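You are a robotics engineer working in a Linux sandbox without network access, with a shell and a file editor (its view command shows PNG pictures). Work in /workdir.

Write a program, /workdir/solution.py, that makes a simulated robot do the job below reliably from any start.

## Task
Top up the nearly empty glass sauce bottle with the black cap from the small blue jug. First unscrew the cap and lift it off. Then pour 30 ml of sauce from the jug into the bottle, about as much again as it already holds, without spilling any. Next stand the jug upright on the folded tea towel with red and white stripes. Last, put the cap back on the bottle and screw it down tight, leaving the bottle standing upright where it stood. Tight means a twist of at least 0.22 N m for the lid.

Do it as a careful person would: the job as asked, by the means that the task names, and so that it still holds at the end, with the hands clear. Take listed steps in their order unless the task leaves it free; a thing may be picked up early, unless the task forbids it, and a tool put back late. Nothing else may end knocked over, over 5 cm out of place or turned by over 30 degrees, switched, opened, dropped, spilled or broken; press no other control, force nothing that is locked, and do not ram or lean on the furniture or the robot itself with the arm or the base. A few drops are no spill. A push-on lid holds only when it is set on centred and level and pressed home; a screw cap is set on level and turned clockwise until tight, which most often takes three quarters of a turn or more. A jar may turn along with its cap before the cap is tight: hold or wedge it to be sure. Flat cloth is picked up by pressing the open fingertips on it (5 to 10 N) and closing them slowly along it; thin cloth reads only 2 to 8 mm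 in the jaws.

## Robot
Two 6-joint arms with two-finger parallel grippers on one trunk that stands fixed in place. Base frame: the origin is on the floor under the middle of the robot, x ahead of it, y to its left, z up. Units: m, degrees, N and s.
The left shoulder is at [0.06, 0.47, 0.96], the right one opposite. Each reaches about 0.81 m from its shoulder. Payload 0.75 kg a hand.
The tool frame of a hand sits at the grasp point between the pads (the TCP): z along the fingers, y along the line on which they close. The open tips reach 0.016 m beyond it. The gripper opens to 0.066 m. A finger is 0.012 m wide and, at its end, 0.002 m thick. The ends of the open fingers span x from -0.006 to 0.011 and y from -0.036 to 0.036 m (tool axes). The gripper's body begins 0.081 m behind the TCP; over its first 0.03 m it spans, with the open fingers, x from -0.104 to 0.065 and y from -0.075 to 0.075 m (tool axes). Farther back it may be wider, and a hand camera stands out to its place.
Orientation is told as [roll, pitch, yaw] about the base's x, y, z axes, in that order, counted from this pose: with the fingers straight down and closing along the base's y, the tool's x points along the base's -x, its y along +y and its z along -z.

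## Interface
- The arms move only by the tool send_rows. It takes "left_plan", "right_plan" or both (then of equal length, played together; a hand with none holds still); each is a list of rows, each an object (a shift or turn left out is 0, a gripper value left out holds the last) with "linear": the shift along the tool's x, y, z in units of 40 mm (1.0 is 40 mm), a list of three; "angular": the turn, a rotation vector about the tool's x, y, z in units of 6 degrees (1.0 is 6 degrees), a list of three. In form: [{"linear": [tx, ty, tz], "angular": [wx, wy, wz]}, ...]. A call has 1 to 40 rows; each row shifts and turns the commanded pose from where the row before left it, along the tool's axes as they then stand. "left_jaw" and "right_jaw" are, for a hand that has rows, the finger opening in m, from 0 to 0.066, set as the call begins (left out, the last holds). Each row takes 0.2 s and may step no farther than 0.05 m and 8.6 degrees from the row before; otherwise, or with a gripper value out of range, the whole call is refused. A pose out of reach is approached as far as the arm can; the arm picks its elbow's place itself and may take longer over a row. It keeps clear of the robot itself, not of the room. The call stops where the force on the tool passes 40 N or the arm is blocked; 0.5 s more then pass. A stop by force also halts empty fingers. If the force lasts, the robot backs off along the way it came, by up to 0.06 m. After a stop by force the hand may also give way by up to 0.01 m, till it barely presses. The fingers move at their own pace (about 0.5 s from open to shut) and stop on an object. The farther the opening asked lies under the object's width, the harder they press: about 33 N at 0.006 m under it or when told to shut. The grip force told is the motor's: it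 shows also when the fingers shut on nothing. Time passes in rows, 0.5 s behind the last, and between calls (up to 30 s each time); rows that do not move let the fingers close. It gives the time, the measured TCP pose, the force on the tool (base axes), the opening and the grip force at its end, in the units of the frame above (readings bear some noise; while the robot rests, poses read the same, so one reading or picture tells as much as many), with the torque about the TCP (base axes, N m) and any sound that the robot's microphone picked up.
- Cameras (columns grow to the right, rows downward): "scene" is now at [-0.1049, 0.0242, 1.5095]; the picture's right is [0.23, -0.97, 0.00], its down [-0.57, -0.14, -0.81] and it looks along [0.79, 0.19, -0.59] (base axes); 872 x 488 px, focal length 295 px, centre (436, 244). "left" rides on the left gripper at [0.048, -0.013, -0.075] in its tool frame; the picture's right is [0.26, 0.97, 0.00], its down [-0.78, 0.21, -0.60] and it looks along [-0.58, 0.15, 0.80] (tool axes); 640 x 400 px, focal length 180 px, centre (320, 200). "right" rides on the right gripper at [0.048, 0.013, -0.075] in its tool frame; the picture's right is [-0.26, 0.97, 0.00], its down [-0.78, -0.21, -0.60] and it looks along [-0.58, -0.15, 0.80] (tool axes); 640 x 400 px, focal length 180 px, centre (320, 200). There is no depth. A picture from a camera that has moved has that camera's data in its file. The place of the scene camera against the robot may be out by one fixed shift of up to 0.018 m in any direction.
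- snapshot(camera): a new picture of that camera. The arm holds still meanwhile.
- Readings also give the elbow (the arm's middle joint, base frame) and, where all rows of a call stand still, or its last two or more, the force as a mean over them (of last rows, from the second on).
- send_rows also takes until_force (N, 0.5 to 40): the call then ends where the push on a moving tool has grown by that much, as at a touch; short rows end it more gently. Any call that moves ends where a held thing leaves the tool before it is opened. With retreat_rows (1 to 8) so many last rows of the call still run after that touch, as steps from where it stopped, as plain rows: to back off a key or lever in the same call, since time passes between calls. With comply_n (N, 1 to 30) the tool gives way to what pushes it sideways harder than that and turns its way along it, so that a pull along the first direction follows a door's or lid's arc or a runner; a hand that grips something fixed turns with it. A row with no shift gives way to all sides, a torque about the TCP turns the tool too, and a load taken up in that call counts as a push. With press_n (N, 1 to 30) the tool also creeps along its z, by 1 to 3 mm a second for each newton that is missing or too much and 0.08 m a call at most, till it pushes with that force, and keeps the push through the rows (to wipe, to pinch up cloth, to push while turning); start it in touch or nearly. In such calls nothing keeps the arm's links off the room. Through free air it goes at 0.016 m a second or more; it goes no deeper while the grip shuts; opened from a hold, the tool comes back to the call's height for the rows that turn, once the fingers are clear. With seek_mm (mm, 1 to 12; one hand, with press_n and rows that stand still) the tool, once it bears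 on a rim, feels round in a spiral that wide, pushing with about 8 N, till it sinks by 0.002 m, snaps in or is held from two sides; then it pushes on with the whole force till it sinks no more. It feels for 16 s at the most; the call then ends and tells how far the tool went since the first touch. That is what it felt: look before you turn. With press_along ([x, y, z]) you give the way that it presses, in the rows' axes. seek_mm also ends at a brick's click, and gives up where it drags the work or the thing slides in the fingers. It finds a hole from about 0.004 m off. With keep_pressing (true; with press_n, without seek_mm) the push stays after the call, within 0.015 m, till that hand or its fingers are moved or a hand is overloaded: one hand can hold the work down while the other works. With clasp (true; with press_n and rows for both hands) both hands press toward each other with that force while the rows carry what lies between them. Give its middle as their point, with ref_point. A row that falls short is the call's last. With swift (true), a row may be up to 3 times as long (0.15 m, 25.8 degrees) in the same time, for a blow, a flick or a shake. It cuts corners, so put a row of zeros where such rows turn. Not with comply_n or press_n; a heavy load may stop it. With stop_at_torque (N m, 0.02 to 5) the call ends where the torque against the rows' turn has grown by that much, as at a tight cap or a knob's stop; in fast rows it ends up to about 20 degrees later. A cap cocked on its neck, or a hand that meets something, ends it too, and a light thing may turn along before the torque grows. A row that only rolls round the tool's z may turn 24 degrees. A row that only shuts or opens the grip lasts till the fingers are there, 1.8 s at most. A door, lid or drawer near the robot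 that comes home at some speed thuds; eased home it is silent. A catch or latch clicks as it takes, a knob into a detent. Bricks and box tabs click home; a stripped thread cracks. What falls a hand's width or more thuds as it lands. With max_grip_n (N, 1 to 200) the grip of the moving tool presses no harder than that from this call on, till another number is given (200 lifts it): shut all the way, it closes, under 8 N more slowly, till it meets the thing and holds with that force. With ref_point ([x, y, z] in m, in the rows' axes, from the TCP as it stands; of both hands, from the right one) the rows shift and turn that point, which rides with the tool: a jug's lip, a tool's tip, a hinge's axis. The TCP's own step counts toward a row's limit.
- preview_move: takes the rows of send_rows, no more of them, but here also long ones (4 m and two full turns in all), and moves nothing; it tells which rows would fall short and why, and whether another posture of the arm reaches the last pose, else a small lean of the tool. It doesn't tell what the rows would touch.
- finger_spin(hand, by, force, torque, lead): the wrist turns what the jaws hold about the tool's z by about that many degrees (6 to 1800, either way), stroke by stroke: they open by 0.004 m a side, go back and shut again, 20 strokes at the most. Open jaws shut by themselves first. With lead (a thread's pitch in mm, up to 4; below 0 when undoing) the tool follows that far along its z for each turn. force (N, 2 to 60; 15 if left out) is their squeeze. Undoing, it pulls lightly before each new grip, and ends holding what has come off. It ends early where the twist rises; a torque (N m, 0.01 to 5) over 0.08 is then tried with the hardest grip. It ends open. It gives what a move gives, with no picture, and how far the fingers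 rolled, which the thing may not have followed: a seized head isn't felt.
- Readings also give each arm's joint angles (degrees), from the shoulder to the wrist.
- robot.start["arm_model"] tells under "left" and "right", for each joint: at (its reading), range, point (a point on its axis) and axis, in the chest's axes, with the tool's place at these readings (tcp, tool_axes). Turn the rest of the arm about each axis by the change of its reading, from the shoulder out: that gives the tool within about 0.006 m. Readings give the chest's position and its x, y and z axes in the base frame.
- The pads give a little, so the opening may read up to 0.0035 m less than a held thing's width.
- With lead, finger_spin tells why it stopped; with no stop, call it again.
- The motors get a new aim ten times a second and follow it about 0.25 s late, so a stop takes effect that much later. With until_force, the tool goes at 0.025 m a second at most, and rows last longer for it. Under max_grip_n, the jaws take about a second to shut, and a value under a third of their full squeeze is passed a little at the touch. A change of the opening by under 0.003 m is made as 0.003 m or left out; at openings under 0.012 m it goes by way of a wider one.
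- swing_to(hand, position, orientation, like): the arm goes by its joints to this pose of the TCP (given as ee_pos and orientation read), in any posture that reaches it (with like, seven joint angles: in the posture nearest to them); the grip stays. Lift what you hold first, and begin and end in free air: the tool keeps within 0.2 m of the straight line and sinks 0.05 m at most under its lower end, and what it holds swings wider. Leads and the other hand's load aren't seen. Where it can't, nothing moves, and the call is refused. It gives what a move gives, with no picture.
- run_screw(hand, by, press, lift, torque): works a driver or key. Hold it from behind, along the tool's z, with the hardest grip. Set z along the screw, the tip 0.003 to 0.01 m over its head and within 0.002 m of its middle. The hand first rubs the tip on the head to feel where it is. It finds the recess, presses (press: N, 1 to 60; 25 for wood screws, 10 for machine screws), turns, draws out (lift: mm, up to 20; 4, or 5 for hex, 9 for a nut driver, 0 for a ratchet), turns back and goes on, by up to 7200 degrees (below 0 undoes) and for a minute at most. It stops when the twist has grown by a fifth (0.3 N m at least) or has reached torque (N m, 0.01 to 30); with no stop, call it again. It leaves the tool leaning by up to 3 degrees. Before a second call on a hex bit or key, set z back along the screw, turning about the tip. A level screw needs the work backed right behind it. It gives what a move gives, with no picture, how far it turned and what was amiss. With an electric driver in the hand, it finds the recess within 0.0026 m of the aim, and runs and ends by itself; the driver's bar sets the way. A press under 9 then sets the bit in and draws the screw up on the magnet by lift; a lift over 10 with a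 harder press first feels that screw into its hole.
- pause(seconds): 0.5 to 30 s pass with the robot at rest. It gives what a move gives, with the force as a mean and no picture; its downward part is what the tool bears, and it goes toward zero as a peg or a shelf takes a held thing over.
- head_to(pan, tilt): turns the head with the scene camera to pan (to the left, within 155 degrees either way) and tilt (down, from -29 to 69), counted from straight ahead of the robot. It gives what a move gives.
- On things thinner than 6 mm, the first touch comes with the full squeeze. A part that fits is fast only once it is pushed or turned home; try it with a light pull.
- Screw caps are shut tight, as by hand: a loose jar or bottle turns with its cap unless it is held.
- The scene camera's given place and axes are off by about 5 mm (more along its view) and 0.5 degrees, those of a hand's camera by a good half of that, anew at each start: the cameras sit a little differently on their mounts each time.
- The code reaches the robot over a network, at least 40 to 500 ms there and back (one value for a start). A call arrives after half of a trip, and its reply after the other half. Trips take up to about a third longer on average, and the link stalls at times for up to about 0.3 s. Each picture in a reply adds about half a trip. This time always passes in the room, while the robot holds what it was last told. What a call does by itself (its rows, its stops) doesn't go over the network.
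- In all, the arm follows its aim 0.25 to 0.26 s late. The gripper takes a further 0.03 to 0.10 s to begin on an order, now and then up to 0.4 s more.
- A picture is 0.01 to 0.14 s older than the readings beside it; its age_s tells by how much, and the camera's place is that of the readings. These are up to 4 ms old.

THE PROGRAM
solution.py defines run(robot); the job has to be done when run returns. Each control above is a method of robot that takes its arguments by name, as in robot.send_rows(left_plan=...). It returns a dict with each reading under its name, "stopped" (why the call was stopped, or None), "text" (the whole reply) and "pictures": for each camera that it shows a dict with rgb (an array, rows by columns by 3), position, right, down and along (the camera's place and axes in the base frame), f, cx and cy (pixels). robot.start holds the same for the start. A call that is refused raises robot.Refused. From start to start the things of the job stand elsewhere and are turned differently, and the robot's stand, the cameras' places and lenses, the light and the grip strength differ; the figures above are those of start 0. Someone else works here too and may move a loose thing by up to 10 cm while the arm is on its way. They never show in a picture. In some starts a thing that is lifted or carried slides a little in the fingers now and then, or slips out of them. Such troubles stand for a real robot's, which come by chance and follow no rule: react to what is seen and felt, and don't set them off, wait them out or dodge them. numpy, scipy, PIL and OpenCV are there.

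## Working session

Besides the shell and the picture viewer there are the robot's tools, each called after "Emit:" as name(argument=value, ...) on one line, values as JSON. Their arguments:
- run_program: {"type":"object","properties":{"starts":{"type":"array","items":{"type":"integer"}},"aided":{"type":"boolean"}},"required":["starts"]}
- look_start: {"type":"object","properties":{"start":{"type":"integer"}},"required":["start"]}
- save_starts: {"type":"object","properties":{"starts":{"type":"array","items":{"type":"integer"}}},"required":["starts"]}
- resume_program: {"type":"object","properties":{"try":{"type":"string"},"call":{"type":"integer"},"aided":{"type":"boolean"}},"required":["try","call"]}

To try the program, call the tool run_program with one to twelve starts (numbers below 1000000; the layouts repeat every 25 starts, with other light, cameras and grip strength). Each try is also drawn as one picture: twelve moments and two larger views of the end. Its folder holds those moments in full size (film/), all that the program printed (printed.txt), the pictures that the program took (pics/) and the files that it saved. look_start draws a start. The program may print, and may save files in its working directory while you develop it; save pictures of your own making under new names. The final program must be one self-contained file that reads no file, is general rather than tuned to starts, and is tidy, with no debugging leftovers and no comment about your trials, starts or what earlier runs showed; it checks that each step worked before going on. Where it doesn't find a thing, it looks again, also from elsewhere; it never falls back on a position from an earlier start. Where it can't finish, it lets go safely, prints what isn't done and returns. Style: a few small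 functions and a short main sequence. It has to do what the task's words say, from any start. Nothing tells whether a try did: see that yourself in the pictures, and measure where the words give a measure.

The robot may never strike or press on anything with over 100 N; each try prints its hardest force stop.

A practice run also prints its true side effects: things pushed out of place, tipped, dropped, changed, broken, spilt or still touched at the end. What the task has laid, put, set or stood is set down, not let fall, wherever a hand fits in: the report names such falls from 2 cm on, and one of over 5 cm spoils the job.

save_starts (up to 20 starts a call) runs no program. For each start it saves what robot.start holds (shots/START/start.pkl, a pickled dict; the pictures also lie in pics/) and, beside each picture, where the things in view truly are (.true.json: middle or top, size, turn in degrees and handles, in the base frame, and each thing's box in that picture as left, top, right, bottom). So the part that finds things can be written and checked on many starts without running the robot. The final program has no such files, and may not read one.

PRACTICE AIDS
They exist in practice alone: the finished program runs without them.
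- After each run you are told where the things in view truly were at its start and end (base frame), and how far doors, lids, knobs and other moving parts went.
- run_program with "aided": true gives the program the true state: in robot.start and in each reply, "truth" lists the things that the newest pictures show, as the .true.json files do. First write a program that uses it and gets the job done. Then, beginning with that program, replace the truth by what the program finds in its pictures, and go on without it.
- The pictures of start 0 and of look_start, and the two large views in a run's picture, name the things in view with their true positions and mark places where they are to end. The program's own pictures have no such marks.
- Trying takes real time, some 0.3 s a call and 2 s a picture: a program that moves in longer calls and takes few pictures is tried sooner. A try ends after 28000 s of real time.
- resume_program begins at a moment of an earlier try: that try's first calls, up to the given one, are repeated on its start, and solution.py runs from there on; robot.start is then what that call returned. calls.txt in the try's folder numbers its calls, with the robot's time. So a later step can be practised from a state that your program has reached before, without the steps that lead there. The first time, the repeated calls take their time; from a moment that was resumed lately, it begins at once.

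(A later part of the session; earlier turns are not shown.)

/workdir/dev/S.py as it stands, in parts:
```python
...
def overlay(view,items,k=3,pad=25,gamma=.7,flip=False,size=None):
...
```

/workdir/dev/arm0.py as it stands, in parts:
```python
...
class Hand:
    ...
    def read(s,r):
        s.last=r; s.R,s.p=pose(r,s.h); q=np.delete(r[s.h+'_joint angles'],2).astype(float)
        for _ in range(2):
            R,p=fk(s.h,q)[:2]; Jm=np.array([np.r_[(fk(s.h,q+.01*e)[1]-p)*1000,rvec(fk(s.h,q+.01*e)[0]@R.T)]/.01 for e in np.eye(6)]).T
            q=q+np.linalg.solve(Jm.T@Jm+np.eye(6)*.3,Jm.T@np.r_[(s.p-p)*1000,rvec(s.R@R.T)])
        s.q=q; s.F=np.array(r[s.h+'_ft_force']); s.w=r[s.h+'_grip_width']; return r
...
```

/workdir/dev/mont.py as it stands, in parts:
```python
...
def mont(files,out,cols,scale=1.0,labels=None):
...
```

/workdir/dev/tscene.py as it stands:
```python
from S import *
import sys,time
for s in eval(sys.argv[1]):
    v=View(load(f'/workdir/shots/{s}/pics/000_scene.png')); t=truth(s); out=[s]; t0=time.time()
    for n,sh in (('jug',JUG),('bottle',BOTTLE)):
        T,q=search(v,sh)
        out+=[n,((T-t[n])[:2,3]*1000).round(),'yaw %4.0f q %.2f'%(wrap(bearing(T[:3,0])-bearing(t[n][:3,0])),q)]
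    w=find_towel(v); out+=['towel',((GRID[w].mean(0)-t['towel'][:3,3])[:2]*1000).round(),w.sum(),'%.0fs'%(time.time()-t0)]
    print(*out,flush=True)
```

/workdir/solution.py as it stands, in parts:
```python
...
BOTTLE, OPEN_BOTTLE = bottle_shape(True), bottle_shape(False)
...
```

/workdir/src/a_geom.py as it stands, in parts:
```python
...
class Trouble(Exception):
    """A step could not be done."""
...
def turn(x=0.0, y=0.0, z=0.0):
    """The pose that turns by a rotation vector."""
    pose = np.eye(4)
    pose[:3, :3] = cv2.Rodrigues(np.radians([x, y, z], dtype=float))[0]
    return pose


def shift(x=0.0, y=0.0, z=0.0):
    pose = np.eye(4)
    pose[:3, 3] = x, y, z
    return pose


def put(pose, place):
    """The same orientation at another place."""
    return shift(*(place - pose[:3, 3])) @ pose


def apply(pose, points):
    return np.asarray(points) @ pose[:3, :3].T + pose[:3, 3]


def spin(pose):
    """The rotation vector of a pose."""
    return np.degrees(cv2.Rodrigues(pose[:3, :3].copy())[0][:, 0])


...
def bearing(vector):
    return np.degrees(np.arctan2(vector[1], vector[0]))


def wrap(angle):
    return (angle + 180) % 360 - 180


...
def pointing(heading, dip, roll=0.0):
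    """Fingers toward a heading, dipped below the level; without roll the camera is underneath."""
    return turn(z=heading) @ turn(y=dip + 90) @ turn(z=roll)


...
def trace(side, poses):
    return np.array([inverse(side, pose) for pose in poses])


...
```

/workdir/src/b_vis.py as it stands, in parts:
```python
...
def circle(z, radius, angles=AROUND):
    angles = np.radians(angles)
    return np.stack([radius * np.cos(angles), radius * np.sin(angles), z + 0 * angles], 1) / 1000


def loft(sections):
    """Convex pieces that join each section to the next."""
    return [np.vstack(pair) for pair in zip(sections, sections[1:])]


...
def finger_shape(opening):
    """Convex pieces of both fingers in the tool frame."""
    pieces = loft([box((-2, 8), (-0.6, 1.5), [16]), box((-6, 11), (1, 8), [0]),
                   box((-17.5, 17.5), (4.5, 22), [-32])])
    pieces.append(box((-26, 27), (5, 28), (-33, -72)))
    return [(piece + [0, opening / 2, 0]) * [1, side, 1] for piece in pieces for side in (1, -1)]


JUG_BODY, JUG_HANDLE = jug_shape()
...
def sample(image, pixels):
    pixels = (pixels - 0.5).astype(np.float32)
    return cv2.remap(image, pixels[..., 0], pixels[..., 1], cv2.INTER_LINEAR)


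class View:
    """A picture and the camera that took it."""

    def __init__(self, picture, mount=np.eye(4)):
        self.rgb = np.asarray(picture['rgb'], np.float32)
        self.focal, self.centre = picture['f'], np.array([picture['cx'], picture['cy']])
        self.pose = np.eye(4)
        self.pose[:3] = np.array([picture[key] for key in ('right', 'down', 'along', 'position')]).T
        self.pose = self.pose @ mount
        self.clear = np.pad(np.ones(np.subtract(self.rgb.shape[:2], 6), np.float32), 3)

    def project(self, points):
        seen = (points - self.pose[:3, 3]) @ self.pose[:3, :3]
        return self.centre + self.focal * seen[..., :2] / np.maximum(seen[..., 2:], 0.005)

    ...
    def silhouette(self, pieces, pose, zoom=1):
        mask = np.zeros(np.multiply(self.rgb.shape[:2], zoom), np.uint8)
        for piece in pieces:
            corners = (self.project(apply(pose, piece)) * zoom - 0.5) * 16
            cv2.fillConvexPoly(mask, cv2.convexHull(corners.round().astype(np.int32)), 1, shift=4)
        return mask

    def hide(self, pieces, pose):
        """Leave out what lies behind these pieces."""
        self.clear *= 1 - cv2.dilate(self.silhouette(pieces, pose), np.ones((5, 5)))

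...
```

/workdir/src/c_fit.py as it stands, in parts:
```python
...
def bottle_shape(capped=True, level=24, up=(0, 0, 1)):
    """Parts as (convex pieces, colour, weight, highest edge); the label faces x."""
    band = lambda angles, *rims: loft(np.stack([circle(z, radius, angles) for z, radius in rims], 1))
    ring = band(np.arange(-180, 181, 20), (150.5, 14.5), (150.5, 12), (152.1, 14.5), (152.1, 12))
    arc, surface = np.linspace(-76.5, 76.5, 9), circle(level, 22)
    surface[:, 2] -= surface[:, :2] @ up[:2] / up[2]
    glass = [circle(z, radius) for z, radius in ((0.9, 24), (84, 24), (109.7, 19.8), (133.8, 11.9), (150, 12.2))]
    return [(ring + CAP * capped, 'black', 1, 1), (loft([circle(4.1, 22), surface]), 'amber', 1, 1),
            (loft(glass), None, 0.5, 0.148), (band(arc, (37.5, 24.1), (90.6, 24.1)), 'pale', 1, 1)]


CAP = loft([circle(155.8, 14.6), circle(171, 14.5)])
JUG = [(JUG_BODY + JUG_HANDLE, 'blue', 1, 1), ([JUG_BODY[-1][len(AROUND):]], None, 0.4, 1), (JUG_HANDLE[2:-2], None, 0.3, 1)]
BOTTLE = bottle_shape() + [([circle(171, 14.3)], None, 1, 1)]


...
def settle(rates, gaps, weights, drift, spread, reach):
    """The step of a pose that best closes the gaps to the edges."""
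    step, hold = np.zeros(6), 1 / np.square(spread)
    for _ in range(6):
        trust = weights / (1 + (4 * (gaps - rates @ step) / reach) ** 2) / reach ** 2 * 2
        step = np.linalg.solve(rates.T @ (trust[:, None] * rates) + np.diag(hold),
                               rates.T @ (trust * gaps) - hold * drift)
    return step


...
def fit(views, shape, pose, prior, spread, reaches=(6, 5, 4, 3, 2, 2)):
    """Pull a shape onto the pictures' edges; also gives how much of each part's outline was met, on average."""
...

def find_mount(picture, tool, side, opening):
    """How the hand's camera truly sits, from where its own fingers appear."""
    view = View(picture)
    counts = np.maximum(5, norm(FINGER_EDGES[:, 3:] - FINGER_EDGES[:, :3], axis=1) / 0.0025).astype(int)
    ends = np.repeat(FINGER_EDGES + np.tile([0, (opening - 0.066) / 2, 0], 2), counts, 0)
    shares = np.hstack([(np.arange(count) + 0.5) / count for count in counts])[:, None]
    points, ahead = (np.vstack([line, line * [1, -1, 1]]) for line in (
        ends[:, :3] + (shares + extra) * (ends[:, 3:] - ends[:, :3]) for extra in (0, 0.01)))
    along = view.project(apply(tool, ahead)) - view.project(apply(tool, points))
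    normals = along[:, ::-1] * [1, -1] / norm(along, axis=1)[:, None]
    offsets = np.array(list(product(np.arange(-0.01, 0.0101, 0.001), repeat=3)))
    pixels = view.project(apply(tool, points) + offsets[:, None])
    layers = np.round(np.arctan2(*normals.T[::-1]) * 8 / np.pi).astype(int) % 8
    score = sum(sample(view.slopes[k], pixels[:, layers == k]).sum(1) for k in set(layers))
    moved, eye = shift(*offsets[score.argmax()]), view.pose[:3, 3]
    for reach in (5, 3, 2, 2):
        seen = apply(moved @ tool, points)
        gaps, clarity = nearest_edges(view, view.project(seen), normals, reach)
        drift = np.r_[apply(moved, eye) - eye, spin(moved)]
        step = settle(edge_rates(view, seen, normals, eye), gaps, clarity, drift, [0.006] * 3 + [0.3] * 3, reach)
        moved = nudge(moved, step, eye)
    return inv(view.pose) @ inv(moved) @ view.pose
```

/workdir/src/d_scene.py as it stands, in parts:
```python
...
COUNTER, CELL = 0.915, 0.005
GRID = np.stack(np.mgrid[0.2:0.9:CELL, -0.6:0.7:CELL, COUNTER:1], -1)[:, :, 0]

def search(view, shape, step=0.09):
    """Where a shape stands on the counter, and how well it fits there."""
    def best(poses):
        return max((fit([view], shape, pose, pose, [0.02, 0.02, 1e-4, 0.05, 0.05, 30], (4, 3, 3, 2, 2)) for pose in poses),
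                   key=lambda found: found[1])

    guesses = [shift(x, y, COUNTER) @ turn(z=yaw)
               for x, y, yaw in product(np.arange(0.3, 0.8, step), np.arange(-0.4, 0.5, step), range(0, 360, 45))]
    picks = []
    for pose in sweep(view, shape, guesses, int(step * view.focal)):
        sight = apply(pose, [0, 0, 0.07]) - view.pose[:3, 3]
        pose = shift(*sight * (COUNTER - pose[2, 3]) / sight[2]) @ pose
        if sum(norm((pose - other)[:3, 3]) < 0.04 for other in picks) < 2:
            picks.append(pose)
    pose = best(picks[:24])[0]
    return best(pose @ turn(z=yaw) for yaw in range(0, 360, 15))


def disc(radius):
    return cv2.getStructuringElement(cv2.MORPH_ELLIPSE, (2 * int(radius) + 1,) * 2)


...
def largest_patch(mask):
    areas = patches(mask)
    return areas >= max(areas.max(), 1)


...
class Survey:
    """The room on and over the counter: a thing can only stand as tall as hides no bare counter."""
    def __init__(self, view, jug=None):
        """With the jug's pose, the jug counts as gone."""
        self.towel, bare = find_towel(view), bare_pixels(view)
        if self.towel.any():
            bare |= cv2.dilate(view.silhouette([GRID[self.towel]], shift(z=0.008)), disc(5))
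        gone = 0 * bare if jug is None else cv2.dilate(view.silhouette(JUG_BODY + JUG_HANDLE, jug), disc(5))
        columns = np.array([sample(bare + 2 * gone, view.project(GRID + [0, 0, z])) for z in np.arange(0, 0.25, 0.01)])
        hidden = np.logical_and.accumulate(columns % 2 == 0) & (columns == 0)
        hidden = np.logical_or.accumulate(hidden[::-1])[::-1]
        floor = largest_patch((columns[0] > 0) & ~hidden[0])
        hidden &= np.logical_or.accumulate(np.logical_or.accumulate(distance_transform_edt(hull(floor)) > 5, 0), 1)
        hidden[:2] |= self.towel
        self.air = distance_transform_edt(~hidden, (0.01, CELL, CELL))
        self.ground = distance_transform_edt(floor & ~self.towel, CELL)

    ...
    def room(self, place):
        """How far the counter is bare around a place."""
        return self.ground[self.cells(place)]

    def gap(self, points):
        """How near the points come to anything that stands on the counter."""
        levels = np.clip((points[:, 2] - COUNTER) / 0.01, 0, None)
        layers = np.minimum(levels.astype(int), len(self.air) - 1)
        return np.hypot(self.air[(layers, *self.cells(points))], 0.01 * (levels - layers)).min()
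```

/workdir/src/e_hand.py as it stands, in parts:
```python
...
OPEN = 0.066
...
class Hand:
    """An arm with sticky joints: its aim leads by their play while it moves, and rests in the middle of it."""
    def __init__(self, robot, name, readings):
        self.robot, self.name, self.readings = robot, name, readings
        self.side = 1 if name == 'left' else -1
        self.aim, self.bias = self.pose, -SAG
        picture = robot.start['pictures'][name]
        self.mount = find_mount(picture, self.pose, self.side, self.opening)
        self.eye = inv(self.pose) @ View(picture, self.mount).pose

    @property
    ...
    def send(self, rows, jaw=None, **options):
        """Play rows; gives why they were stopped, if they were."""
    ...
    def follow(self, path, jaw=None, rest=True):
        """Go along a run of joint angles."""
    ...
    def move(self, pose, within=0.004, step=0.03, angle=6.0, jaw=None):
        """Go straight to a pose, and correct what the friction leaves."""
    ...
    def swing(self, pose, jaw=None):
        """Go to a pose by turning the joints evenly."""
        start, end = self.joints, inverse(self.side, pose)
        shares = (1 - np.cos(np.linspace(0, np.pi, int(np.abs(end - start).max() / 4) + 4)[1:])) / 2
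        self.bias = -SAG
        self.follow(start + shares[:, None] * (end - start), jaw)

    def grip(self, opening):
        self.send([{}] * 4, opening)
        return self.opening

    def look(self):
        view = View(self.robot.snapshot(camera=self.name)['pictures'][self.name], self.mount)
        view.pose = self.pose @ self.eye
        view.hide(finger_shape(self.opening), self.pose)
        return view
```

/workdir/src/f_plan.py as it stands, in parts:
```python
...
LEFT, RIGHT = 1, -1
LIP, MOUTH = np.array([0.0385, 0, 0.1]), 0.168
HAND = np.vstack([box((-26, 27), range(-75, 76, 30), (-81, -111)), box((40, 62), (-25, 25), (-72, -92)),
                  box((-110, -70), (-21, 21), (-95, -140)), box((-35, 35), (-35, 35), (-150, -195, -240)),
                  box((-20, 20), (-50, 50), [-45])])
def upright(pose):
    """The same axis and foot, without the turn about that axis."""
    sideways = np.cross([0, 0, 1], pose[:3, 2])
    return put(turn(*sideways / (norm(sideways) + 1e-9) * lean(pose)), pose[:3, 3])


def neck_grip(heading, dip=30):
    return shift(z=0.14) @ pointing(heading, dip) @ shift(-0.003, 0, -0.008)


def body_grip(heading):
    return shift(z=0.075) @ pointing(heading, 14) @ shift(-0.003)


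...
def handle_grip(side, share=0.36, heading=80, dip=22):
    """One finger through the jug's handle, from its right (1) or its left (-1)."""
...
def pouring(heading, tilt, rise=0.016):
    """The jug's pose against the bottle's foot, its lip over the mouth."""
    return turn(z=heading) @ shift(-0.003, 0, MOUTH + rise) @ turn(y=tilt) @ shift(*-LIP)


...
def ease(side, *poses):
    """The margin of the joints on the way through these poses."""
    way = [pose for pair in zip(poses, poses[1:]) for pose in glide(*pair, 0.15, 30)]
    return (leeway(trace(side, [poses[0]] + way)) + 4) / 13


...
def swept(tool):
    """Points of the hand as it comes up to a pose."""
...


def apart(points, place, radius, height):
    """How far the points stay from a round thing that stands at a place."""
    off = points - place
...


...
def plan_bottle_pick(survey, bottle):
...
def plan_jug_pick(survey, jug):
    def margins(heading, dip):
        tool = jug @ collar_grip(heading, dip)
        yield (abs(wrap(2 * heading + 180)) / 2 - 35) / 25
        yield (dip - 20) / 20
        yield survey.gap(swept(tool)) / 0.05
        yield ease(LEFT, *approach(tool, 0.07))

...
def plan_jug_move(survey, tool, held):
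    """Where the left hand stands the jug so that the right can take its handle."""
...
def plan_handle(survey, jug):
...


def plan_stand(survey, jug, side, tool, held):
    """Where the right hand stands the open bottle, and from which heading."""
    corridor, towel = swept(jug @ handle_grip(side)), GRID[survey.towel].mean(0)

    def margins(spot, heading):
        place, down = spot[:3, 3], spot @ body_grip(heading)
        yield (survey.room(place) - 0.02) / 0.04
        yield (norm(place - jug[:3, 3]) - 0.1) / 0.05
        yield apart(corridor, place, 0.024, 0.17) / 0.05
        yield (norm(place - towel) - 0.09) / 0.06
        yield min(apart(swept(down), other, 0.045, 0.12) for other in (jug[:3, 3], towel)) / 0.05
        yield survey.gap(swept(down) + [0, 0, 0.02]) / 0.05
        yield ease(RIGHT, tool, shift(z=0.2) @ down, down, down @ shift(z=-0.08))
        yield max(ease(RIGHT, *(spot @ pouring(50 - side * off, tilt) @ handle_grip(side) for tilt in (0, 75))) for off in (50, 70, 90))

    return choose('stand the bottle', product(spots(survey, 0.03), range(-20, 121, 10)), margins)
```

```bash
cd /workdir; python3 - <<'E'
s=open('src/d_scene.py').read()
a=s.index("        gone = 0 * bare"); b=s.index("        hidden &= np.logical_or.accumulate(np.logical_or")
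s=s[:a]+'''        if jug is not None:
            bare |= cv2.dilate(view.silhouette(JUG_BODY + JUG_HANDLE, jug), disc(5))
        hidden = np.logical_and.accumulate([sample(bare, view.project(GRID + [0, 0, z])) == 0 for z in np.arange(0, 0.25, 0.01)])
        floor = largest_patch(~hidden[0])
'''+s[b:]
s=s.replace('''def search(view, shape, step=0.09):
    """Where a shape stands on the counter, and how well it fits there."""''','''def search(view, shape, near=None, step=0.09):
    """Where a shape stands on the counter, anywhere or near a place, and how well it fits there."""''')
s=s.replace('''    guesses = [shift(x, y, COUNTER) @ turn(z=yaw)
               for x, y, yaw in product(np.arange(0.3, 0.8, step), np.arange(-0.4, 0.5, step), range(0, 360, 45))]
''','''    places = product(np.arange(0.3, 0.8, step), np.arange(-0.4, 0.5, step)) if near is None else [near[:2]]
    guesses = [shift(*place, COUNTER) @ turn(z=yaw) for place, yaw in product(places, range(0, 360, 45))]
''')
open('src/d_scene.py','w').write(s)

s=open('src/f_plan.py').read()
s=s.replace("""        yield (dip - 20) / 20
        yield survey.gap(swept(tool)) / 0.05
""","""        yield (dip - 25) / 17
        yield survey.gap(swept(tool)) / 0.05 + 0.2
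""")
s=s.replace("def plan_stand(survey, jug, side, tool, held):","def plan_stand(survey, jug, side, tool):").replace("range(-20, 121, 10)), margins)","range(30, 121, 10)), margins)")
s+='''

def lookout(bottle, azimuth, side, eye):
    """The left tool's pose from which its camera sees the bottle and the jug's spout past the cap."""
    tool = pointing(azimuth + (180 if side > 0 else 190), 25, 100 if side > 0 else 90)
    return upright(bottle) @ put(tool, apply(turn(z=azimuth), [0.165, 0, 0.165]) - tool[:3, :3] @ eye[:3, 3])


def plan_pour(survey, bottle, side, tool, eye):
    """Which way the spout points, and from where the left hand watches."""
    def margins(heading, aside):
        azimuth = heading + side * aside
        yield (150 - aside) / 35
        yield (aside - 40) / 35
        yield (abs(wrap(azimuth - bearing(bottle[:3, 0]))) - 60) / 60
        watch = lookout(bottle, azimuth, side, eye)
        yield ease(LEFT, watch @ shift(z=-0.05), watch)
        yield survey.gap(apply(watch, HAND)) / 0.05 + 0.2
        ways = [upright(bottle) @ pouring(heading, tilt, rise) @ handle_grip(side) for tilt, rise in ((0, 0.13), (30, 0.02), (75, 0.02))]
        yield ease(RIGHT, tool, *ways)
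        yield survey.gap(apply(ways[1], HAND)) / 0.05

    heading, aside = choose('pour', product(range(-180, 180, 10), range(60, 141, 10)), margins)
    return heading, heading + side * aside


def plan_rest(survey, bottle, tool, held):
    """The jug's pose on the towel."""
    towel = GRID[survey.towel].mean(0) + [0, 0, 0.017]

    def margins(yaw):
        down = shift(*towel) @ turn(z=yaw) @ inv(held)
        yield apart(swept(down), bottle[:3, 3], 0.024, 0.17) / 0.06
        yield survey.gap(swept(down) + [0, 0, 0.02]) / 0.05
        yield ease(RIGHT, tool, shift(z=0.18) @ down, down, down @ shift(z=-0.08))

    return shift(*towel) @ turn(z=choose('stand the jug on the towel', product(range(-180, 180, 10)), margins)[0])
'''
open('src/f_plan.py','w').write(s)

s=open('src/e_hand.py').read()
s=s[:s.index("    def grip(self")]+'''    def grip(self, opening):
        self.send([{}] * 4, opening)
        return self.opening

    def look(self):
        view = View(self.robot.snapshot(camera=self.name)['pictures'][self.name])
        view.pose = self.pose @ self.eye
        view.hide(finger_shape(self.opening), self.pose)
        view.clear[362:] = 0
        return view

    def find(self, shape, guess, loose, tilt, twist=20):
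        pose, quality = locate(self.look(), shape, guess, loose, tilt, twist)
        if quality < 0.2:
            raise Trouble(f'the {self.name} hand does not see its thing where it should be')
        return pose

    @property
    def load(self):
        """The pose of what the hand holds."""
        return self.pose @ self.held

    def check(self, shape, loose=0.006, tilt=6):
        """See how the thing sits in the fingers now."""
        self.held = inv(self.pose) @ self.find(shape, self.load, loose, tilt, 10)

    def carry(self, pose, **how):
        self.move(pose @ inv(self.held), **how)
'''
s=s.replace("""        self.mount = find_mount(picture, self.pose, self.side, self.opening)
        self.eye = inv(self.pose) @ View(picture, self.mount).pose
""","""        self.eye = inv(self.pose) @ find_eye(View(picture), self.pose, self.opening)
        self.home, self.held = self.pose, None
""")
open('src/e_hand.py','w').write(s)
s=open('src/c_fit.py').read()
s=s.replace('''def find_mount(picture, tool, side, opening):
    """How the hand's camera truly sits, from where its own fingers appear."""
    view = View(picture)
''','''def find_eye(view, tool, opening):
    """Where a hand's camera truly sits, from where its own fingers appear."""
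''').replace("return inv(view.pose) @ inv(moved) @ view.pose","return inv(moved) @ view.pose")
open('src/c_fit.py','w').write(s)
s=open('src/b_vis.py').read()
s=s.replace("def __init__(self, picture, mount=np.eye(4)):","def __init__(self, picture):").replace("        self.pose = self.pose @ mount\n","")
open('src/b_vis.py','w').write(s)
s=open('src/c_fit.py').read()
s=s.replace("BOTTLE = bottle_shape() + [([circle(171, 14.3)], None, 1, 1)]","BOTTLE = bottle_shape() + [([circle(171, 14.3)], None, 1, 1)]\nHELD_BOTTLE = bottle_shape()")
open('src/c_fit.py','w').write(s)
E
cat > src/g_job.py <<'E'
# ---------------------------------------------------------------- taking and setting down

STATION, ASIDE = shift(0.3, 0.06, 1.05), shift(0.36, -0.36, 1.13) @ body_grip(50)


def scene(robot):
    return View(robot.snapshot(camera='scene')['pictures']['scene'])


def seek(view, shape):
    pose, quality = search(view, shape)
    if quality < 0.27:
        raise Trouble('a thing is not to be seen on the counter')
    return pose


def take(hand, shape, pose, grip, width, opening=OPEN, backs=(0.1, 0.05), rise=0.04):
    """Home in on a thing and shut on it; grip gives the tool's pose for a pose of the thing."""
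    hand.swing(shift(z=rise) @ grip(pose) @ shift(z=-0.11), opening)
    pose = hand.find(shape, pose, 0.05, 7)
    for back in backs:
        hand.move(grip(pose) @ shift(z=-back), within=0.002)
        pose = hand.find(shape, pose, 0.008, 3)
    hand.move(grip(pose), within=0.0015, step=0.01)
    hand.held = inv(hand.pose) @ pose
    if abs(hand.grip(0) - width) > 0.004:
        raise Trouble(f'the {hand.name} hand did not get a proper hold')
    return pose


def touch_down(hand, pose):
    """Lower what the hand holds till the hand no longer follows."""
    tool = pose @ inv(hand.held)
    hand.move(shift(z=0.04) @ tool)
    lags = []
    for height in np.arange(0.035, -0.06, -0.005):
        hand.follow(trace(hand.side, [shift(z=height) @ tool]), rest=False)
        lags.append(hand.pose[2, 3] - tool[2, 3] - height)
        if lags[-1] > min(lags) + 0.008:
            return hand.follow([hand.joints])
    raise Trouble(f'the {hand.name} hand finds nothing to set its thing on')


def let_go(hand, opening=OPEN):
    hand.grip(opening)
    hand.held = None
    hand.move(hand.pose @ shift(z=-0.07), within=0.01, step=0.012)


# ---------------------------------------------------------------- the steps of the job

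def fetch_bottle(robot, left):
    """Lift the bottle by its neck; gives where it stood."""
    view = scene(robot)
    bottle = seek(view, BOTTLE)
    grip = neck_grip(*plan_bottle_pick(Survey(view), bottle))
    bottle = take(left, BOTTLE, bottle, lambda pose: upright(pose) @ grip, 0.024, backs=[0.05])
    left.carry(bottle @ shift(z=0.03), step=0.01)
    left.carry(bottle @ shift(z=0.13))
    left.check(HELD_BOTTLE)
    return bottle


def hand_over(left, right):
    """Pass the bottle to the right hand, with the label toward that hand as far as the arms allow."""
    label = bearing(left.load[:3, 0]) - bearing(left.pose[:3, 2])
    heading = -55 + np.clip(wrap(-95 - label + 55), -30, 40)
    left.carry(STATION @ turn(z=heading + label))
    take(right, HELD_BOTTLE, left.load, lambda pose: upright(pose) @ body_grip(90), 0.045, backs=[0.06], rise=0)
    let_go(left)
    right.check(HELD_BOTTLE)
    left.swing(left.home)
    right.move(ASIDE)


def move_jug(robot, left):
    """Stand the jug where the right hand can take its handle."""
    view = scene(robot)
    seen = seek(view, JUG)
    survey = Survey(view, seen)
    grip = plan_jug_pick(survey, seen)
    spot = plan_jug_move(survey, shift(z=0.07) @ seen @ grip, inv(grip))
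    jug = take(left, JUG, seen, lambda pose: pose @ grip, 0.057, backs=(0.085, 0.055))
    spot = jug @ inv(seen) @ spot
    left.carry(jug @ shift(z=0.03), step=0.01)
    left.check(JUG)
    left.carry(shift(z=0.06) @ jug)
    left.carry(shift(z=0.06) @ spot, step=0.02, angle=4)
    left.check(JUG)
    touch_down(left, spot)
    let_go(left)
    left.move(shift(z=0.08) @ left.pose)
    left.swing(left.home)


def roll(hand, by, **options):
    count = int(np.ceil(abs(by) / 10))
    hand.aim = hand.aim @ turn(z=by)
    return hand.send([{'angular': [0, 0, by / count / 6]}] * count, **options)


TILTED = shift(0.3, 0.04, 1.05) @ turn(z=120) @ turn(y=30) @ turn(z=-120)


def cap_grip(roll):
    return shift(z=0.171) @ pointing(-60, 90, roll) @ shift(-0.001, 0, -0.0045)


def unscrew(left, right):
    right.move(STATION @ body_grip(90))
    right.carry(TILTED @ inv(upright(right.load)) @ right.load)
    right.check(bottle_shape(up=right.load[2, :3]))
    shape = bottle_shape(up=right.load[2, :3])[:3] + BOTTLE[4:]
    take(left, shape, right.load, lambda pose: upright(pose) @ cap_grip(160), 0.028, 0.048, (0.045, 0.022), 0)
    roll(left, -320)
    left.move(left.pose @ shift(z=-0.03), step=0.005)
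    left.move(left.pose @ shift(z=-0.05))
    left.swing(left.home)
    right.move(STATION @ body_grip(90))
    right.move(ASIDE)
    right.check(bottle_shape(False))


def stand_bottle(robot, right):
    view = scene(robot)
    jug, survey = seek(view, JUG), Survey(view)
    side = plan_handle(Survey(view, jug), jug)
    spot, heading = plan_stand(survey, jug, side, right.pose)
    spot = spot @ turn(z=heading + bearing(right.load[:3, 0]) - bearing(right.pose[:3, 2]))
    target = spot
    right.carry(shift(z=0.2) @ target)
    for _ in range(3):
        touch_down(right, target)
        seen, quality = search(scene(robot), bottle_shape(False), spot[:3, 3])
        print('stand', quality, ((seen - spot)[:3, 3] * 1000).round(), survey.room(seen[:3, 3]))
        if quality < 0.2 or survey.room(seen[:3, 3]) > min(0.05, survey.room(spot[:3, 3]) - 0.008) and norm((seen - spot)[:3, 3]) < 0.025:
            break
        target = shift(*(spot - seen)[:3, 3]) @ put(target, right.load[:3, 3])
        right.move(shift(z=0.04) @ right.pose)
    stood = right.load
    let_go(right)
    right.move(shift(z=0.18) @ right.pose)
    right.swing(right.home)
    return seen, stood


def pour(robot, left, right, bottle, stood):
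    view = scene(robot)
    seen = seek(view, JUG)
    side = plan_handle(Survey(view, seen), seen)
    survey = Survey(view)
    heading, azimuth = plan_pour(survey, bottle, side, shift(z=0.2) @ seen @ handle_grip(side), left.eye)
    print('pour plan', side, heading, azimuth, choose.last)
    jug = take(right, JUG, seen, lambda pose: pose @ handle_grip(side), 0.009, 0.032, (0.06, 0.03))
    right.carry(jug @ shift(z=0.03), step=0.01)
    right.check(JUG, tilt=12)
    right.carry(shift(z=0.2) @ put(turn(z=bearing(jug[:3, 0])), jug[:3, 3]))
    shape = bottle_shape(False)
    left.swing(lookout(bottle, azimuth, side, left.eye) @ shift(z=-0.05))
    mine = left.find(shape, bottle, 0.05, 7)
    left.move(lookout(mine, azimuth, side, left.eye))
    mine = left.find(shape, mine, 0.008, 3)
    base = shift(*stood[:3, 3])
    right.carry(base @ pouring(heading, 0, 0.13))
    right.carry(base @ pouring(heading, 28, 0.05))
    right.check(JUG)
    guess = shift(*(mine - base)[:3, 3]) @ right.load
    loose, tilt = 0.03, 8
    for angle, rise in [(28, 0.03), (28, 0.018)] + [(a, 0.016) for a in (32, 36, 40, 43, 46, 49, 52, 55, 58, 61, 64, 67)]:
        jug = left.find(JUG, guess, loose, tilt, tilt)
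        want = upright(mine) @ pouring(heading, angle, rise)
        print('lip', angle, ((apply(inv(upright(mine) @ turn(z=heading)) @ jug, LIP) - [0, 0, MOUTH]) * 1000).round(1), spin(inv(upright(mine) @ turn(z=heading)) @ jug).round(1))
        before = right.load
        right.carry(before @ inv(jug) @ want, within=0.002, step=0.008, angle=2)
        robot.pause(seconds=1)
        guess, loose, tilt = jug @ inv(before) @ right.load, 0.004, 2
    right.carry(right.load @ shift(*LIP) @ turn(y=-40) @ shift(*-LIP))
    left.find(shape, mine, 0.004, 2)


def run(robot):
    readings = dict(robot.start)
    left, right = Hand(robot, 'left', readings), Hand(robot, 'right', readings)
    home = fetch_bottle(robot, left)
    hand_over(left, right)
    move_jug(robot, left)
    unscrew(left, right)
    bottle, stood = stand_bottle(robot, right)
    pour(robot, left, right, bottle, stood)
E
cat > dev/log.py <<'E'

# ---- development logging
import pickle, time, traceback, sys
np.set_printoptions(suppress=True, linewidth=200, precision=4)
SHOTS, LAST = [], {}
def thing(name):
    l=[x for x in LAST.get('truth',[]) if x['name']==name and x['centre'][0]<.78]
    return l[0] if l else None
def true(*names):
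    return ' '.join(f"{n[:5]}{np.round(np.array(t['centre'])*1000).astype(int)}y{t.get('yaw')}t{t.get('tilt')}" for n in names or ('hot sauce bottle','cream jug','lid') for t in [thing(n)] if t)
def caller(k=2):
    f=sys._getframe(k); names=[]
    while f and f.f_code.co_name not in ('run','_run'): names.append(f.f_code.co_name); f=f.f_back
    return '/'.join(n for n in names[::-1] if n not in('find','<lambda>','<genexpr>','<listcomp>','attempt','wrapped'))
_locate=locate
def locate(view,shape,guess,*a,**k):
    T,q=_locate(view,shape,guess,*a,**k); tag=caller()
    print(f"[{LAST.get('n')}] shot {len(SHOTS)} {tag} q {q:.2f} moved",((apply(T,[0,0,.1])-apply(guess,[0,0,.1]))*1000).round(1),spin(T@inv(guess)).round(1),true() if VERBOSE else '',flush=True)
    SHOTS.append(dict(tag=tag.split('/')[0],rgb=view.rgb.astype(np.uint8),cam=view.pose,f=view.focal,c=view.centre,clear=view.clear.astype(np.uint8),T=T,guess=guess,args=a,q=q,shape=shape,truth=LAST.get('truth'),readings={k:v for k,v in LAST.items() if k[:5] in('left_','right')}))
    return T,q
_choose=choose
def choose(what,options,margins):
    r=_choose(what,options,margins); print('plan',what,[x[:2,3] if isinstance(x,np.ndarray) else x for x in r],np.round(list(margins(*r)),1)); return r
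class Spy:
    def __init__(s,r): s.r=r; s.start=r.start; s.Refused=r.Refused; LAST.update(r.start); LAST['n']=0
    def __getattr__(s,name):
        def call(**k):
            x=getattr(s.r,name)(**k); LAST['n']+=1; LAST.update({a:b for a,b in x.items() if a!='pictures'})
            extra=[l[:160] for l in x['text'].split('\n') if any(w in l.lower() for w in('sound','stopped','hear','short'))]
            if extra: print(f"[{LAST['n']}]",caller(),extra)
            return x
        return call
_grip=Hand.grip
def grip(self,opening):
    w=_grip(self,opening); print(f"[{LAST['n']}]",caller(),self.name,'grip',w,true()); return w
Hand.grip=grip
VERBOSE=False
_run=run
def run(robot):
    t0=time.time()
    try: _run(Spy(robot))
    except Exception: traceback.print_exc(limit=-3,file=sys.stdout)
    finally:
        pickle.dump(SHOTS,open('shots.pkl','wb')); print('calls',LAST['n'],'clock',LAST['clock'],'real',round(time.time()-t0))
E
cat > mk.sh <<'E'
#!/bin/bash
cd /workdir; cat src/a_geom.py > solution.py; for f in b_vis c_fit d_scene e_hand f_plan g_job; do printf '\n\n' >> solution.py; python3 -c "print(open('src/$f.py').read().strip())" >> solution.py; done
for f in "$@"; do cat dev/$f.py >> solution.py; done; python3 -m py_compile solution.py
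E
chmod +x mk.sh; ./mk.sh log; cat > dev/sh.py <<'E'
from S import *
import sys
def shots(run): return pickle.load(open(glob.glob(f'/workdir/runs/{run}*')[0]+'/shots.pkl','rb'))
def view_of(s):
    c=s['cam']; v=View(dict(rgb=s['rgb'],f=s['f'],cx=s['c'][0],cy=s['c'][1],right=c[:3,0],down=c[:3,1],along=c[:3,2],position=c[:3,3])); v.clear=s['clear'].astype(np.float32); return v
if __name__=='__main__':
    S_=shots(sys.argv[1]); idx=eval(sys.argv[2]) if len(sys.argv)>2 else range(len(S_)); cols=int(sys.argv[3]) if len(sys.argv)>3 else 5; pad=int(sys.argv[4]) if len(sys.argv)>4 else 15
    mont([overlay(view_of(S_[i]),[(S_[i]['shape'],S_[i]['T'])],flip=True,size=(1500//cols,1500//cols*3//4),pad=pad) for i in idx],'/tmp/a.png',cols,labels=[f"{i} {S_[i]['tag']} {S_[i]['q']:.2f}" for i in idx])
E
```

```text
(no output)
```

Emit:
run_program(starts=[0], aided=true)

```text
start 0: the program ran to its end; ended at 40 s after 14 calls; force stops 0; side effects: bottle is still touched; picture: runs/020_start0/film.png
truly, at the start (base frame, m): hot sauce bottle middle [0.542, 0.097, 0.999], turned 124.0 degrees; cream jug middle [0.482, 0.187, 0.965], turned 180.0 degrees; folded tea towel middle [0.366, -0.09, 0.923], turned 151.0 degrees; lid middle [0.542, 0.097, 1.078], turned 124.0 degrees; empty seltzer can middle [0.368, 0.485, 0.976], turned -90.0 degrees; empty seltzer can middle [0.368, 0.4, 0.976], turned -90.0 degrees; empty seltzer can middle [0.368, 0.57, 0.976], turned -90.0 degrees; date stamp middle [0.378, 0.247, 0.954], turned -90.0 degrees; can crusher ram middle [0.628, 0.45, 1.134], slid to -0.0 (shut 0.0, open 0.126); label card middle [0.538, 0.277, 0.916], turned 0.0 degrees; can crusher lever middle [0.675, 0.406, 1.301], turned to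 -0.0 degrees (shut 0.0, open 115.0)
truly, at the end (base frame, m): hot sauce bottle middle [0.546, 0.094, 1.027], turned 124.0 degrees; cream jug middle [0.482, 0.187, 0.965], turned 180.0 degrees; folded tea towel middle [0.366, -0.09, 0.923], turned 151.0 degrees; lid middle [0.547, 0.095, 1.106], turned 124.0 degrees; empty carton middle [0.7, 0.05, 1.032], turned -90.0 degrees; empty carton middle [0.7, -0.065, 1.032], turned -90.0 degrees; label card middle [0.538, 0.277, 0.916], turned 0.0 degrees; date stamp middle [0.378, 0.247, 0.954], turned -90.0 degrees; lid middle [0.81, 0.15, 1.034], turned 180.0 degrees; spare jar middle [0.81, 0.15, 0.976], turned -180.0 degrees; empty carton middle [0.7, -0.18, 1.032], turned -90.0 degrees; returns cupboard drawer middle [0.489, 0.17, 0.751], slid to 0.0 (shut 0.0, open 0.42); empty seltzer can middle [0.368, 0.4, 0.976], turned -90.0 degrees; can crusher ram middle [0.628, 0.45, 1.134], slid to -0.0 (shut 0.0, open 0.126); can crusher lever middle [0.675, 0.406, 1.301], turned to -0.0 degrees (shut 0.0, open 115.0)
truly, parts that move: can crusher ram slides from 0 (shut) to 126 (open) mm: -0 at the start, -0 to -0 on the way, -0 at the end; can crusher lever turns from 0 (shut) to 115 (open) degrees: -0 at the start, -0 to -0 on the way, -0 at the end; returns cupboard drawer slides from 0 (shut) to 420 (open) mm: 0 at the start, 0 to 0 on the way, 0 at the end
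plan take the bottle [10, 22] [1.1 0.5 1. ]
[3] shot 0 fetch_bottle/take q 0.43 moved [  6.9 -13.6   6.9] [-1.3  9.2 14.9] 
[8] shot 1 fetch_bottle/take q 0.28 moved [ 1.6  0.8 -1.2] [-1.4 -0.5  5.6] 
[13] fetch_bottle/take left grip 0.0236 hot s[543  93 999]y124.0t0 cream[482 187 965]y180.0t0 lid[ 544   94 1079]y124.0t0
Traceback (most recent call last):
  File "solution.py", line 849, in fetch_bottle
    left.carry(bottle @ shift(z=0.13))
    ~~~~~~~~~~^^^^^^^^^^^^^^^^^^^^^^^^
  File "solution.py", line 601, in carry
    self.move(pose @ inv(self.held), **how)
    ~~~~~~~~~^^^^^^^^^^^^^^^^^^^^^^^^^^^^^^
  File "solution.py", line 559, in move
    raise Trouble(f'the {self.name} arm cannot go that way')
<run_path>.Trouble: the left arm cannot go that way
calls 14 clock 39.4 real 61
```

```bash
cd /workdir/dev; python3 sh.py 020 "[0,1]" 2 40; python3 - <<'E'
from sh import *
for s in shots('020'):
    print(s['T'][:3,3],spin(upright(s['T'])),s['readings']['left_ee_pos'],s['readings']['left_orientation'],s['readings']['left_joint angles'])
E
```

```text
[0.5079 0.0754 0.9232] [-2.4801  8.8758 -0.    ] [0.4093, 0.0729, 1.144] [-0.6, -68.5, 10.6] [68.8, 20.3, 0.0, 70.3, -68.2, 79.3, 86.6]
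[0.511  0.0724 0.922 ] [-4.6787  8.0109  0.    ] [0.4821, 0.0738, 1.0948] [-2.3, -58.6, 12.1] [59.1, 28.2, 0.0, 61.4, -56.6, 72.0, 79.3]
```

View /tmp/a.png

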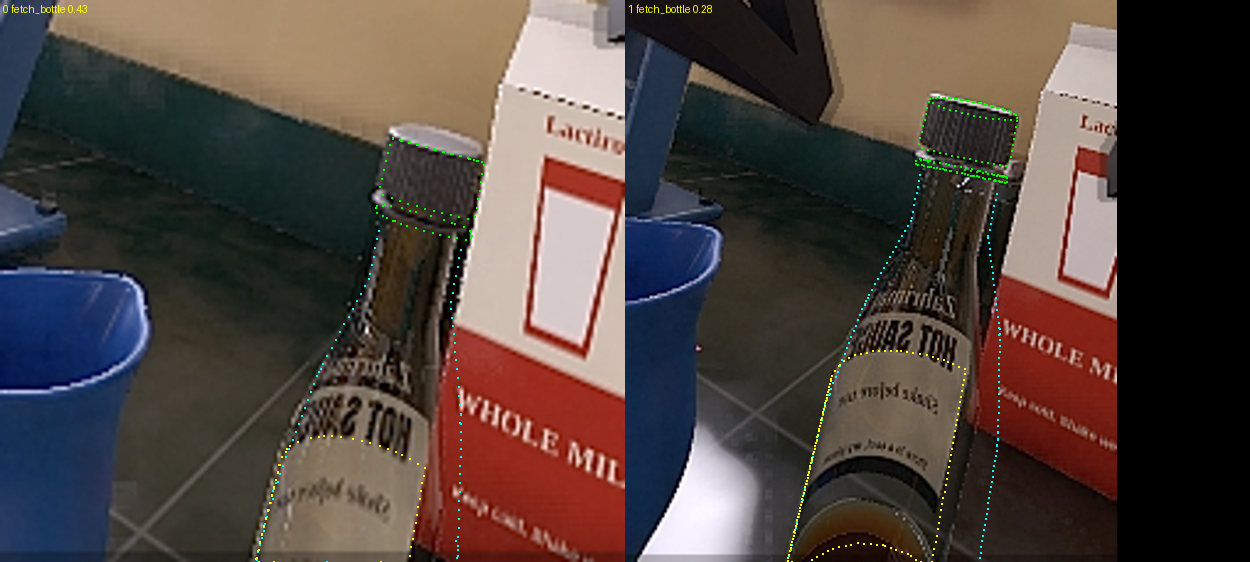

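```bash
cd /workdir; python3 - <<'E'
s=open('src/c_fit.py').read()
a=s.index("    return [(ring + CAP * capped"); b=s.index("CAP = loft")
s=s[:a]+'''    return [(ring + CAP * capped, 'black', 1, 0.17), (loft([circle(4.1, 22), surface]), 'amber', 1, 1),
            (loft(glass), None, 0.5, 0.148), (band(arc, (37.5, 24.1), (90.6, 24.1)), 'pale', 0.7, 1),
            (band(arc, (31.8, 24.1), (88, 24.1), (103.4, 21.4)), None, 0.5, 1)] + [([circle(171, 14.3)], None, 1, 1)] * capped


'''+s[b:]
s=s.replace("BOTTLE = bottle_shape() + [([circle(171, 14.3)], None, 1, 1)]\nHELD_BOTTLE = bottle_shape()","BOTTLE, OPEN_BOTTLE = bottle_shape(), bottle_shape(False)")
s=s.replace("step, hold = np.zeros(6), 1 / np.square(spread)","step, hold = np.zeros(6), 10 / np.square(spread)")
s=s.replace("[0.006] * 3 + [0.3] * 3","[0.02] * 3 + [1.0] * 3")
open('src/c_fit.py','w').write(s)
s=open('src/d_scene.py').read()
s=s.replace("[0.02, 0.02, 1e-4, 0.05, 0.05, 30]","[0.06, 0.06, 3e-4, 0.15, 0.15, 90]")
open('src/d_scene.py','w').write(s)
E
cd dev; cat > refit.py <<'E'
from sh import *
S_=shots(sys.argv[1]); ims=[]
for i in eval(sys.argv[2]):
    s=S_[i]; v=view_of(s); sh=eval(sys.argv[3]) if sys.argv[3] else s['shape']; g=eval(sys.argv[5]) if len(sys.argv)>5 else s['guess']; T,q=locate(v,sh,g,*(eval(sys.argv[4]) if len(sys.argv)>4 and sys.argv[4] else s['args']))
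    print(i,round(q,2),fit.met,apply(T,[0,0,.14]),spin(upright(T)),bearing(T[:3,0])); ims.append(overlay(v,[(sh,T)],flip=True,size=(380,480),pad=15))
mont(ims,'/tmp/a.png',4)
E
python3 refit.py 020 "[0,1]" BOTTLE "" "S_[0]['guess']"; python3 tscene.py "[0,21,4,14,16]"
```

```text
0 0.38 [0.29 0.38 0.12 0.41 0.35] [0.5217 0.0808 1.0615] [-0.9623  3.2132 -0.    ] 48.0411748045866
1 0.29 [0.16 0.28 0.08 0.33 0.64] [0.5173 0.0837 1.0607] [1.3609 0.2936 0.    ] 33.44569400820632
0 jug [-19.  -7.] yaw   -1 q 0.57 bottle [-26.  -4.] yaw   -0 q 0.33 towel [-20.   4.] 1494 9s
21 jug [-15. -11.] yaw    0 q 0.63 bottle [-21. -13.] yaw    5 q 0.34 towel [-16.  -9.] 1488 9s
4 jug [-3. -4.] yaw    0 q 0.50 bottle [-6. -6.] yaw   77 q 0.38 towel [-14.  -5.] 1285 8s
14 jug [-14.  -1.] yaw    0 q 0.60 bottle [-14.  -2.] yaw    7 q 0.37 towel [-21.   3.] 1388 11s
16 jug [-19.   3.] yaw    0 q 0.58 bottle [-25.   6.] yaw  -45 q 0.42 towel [-15.  12.] 1450 8s
```

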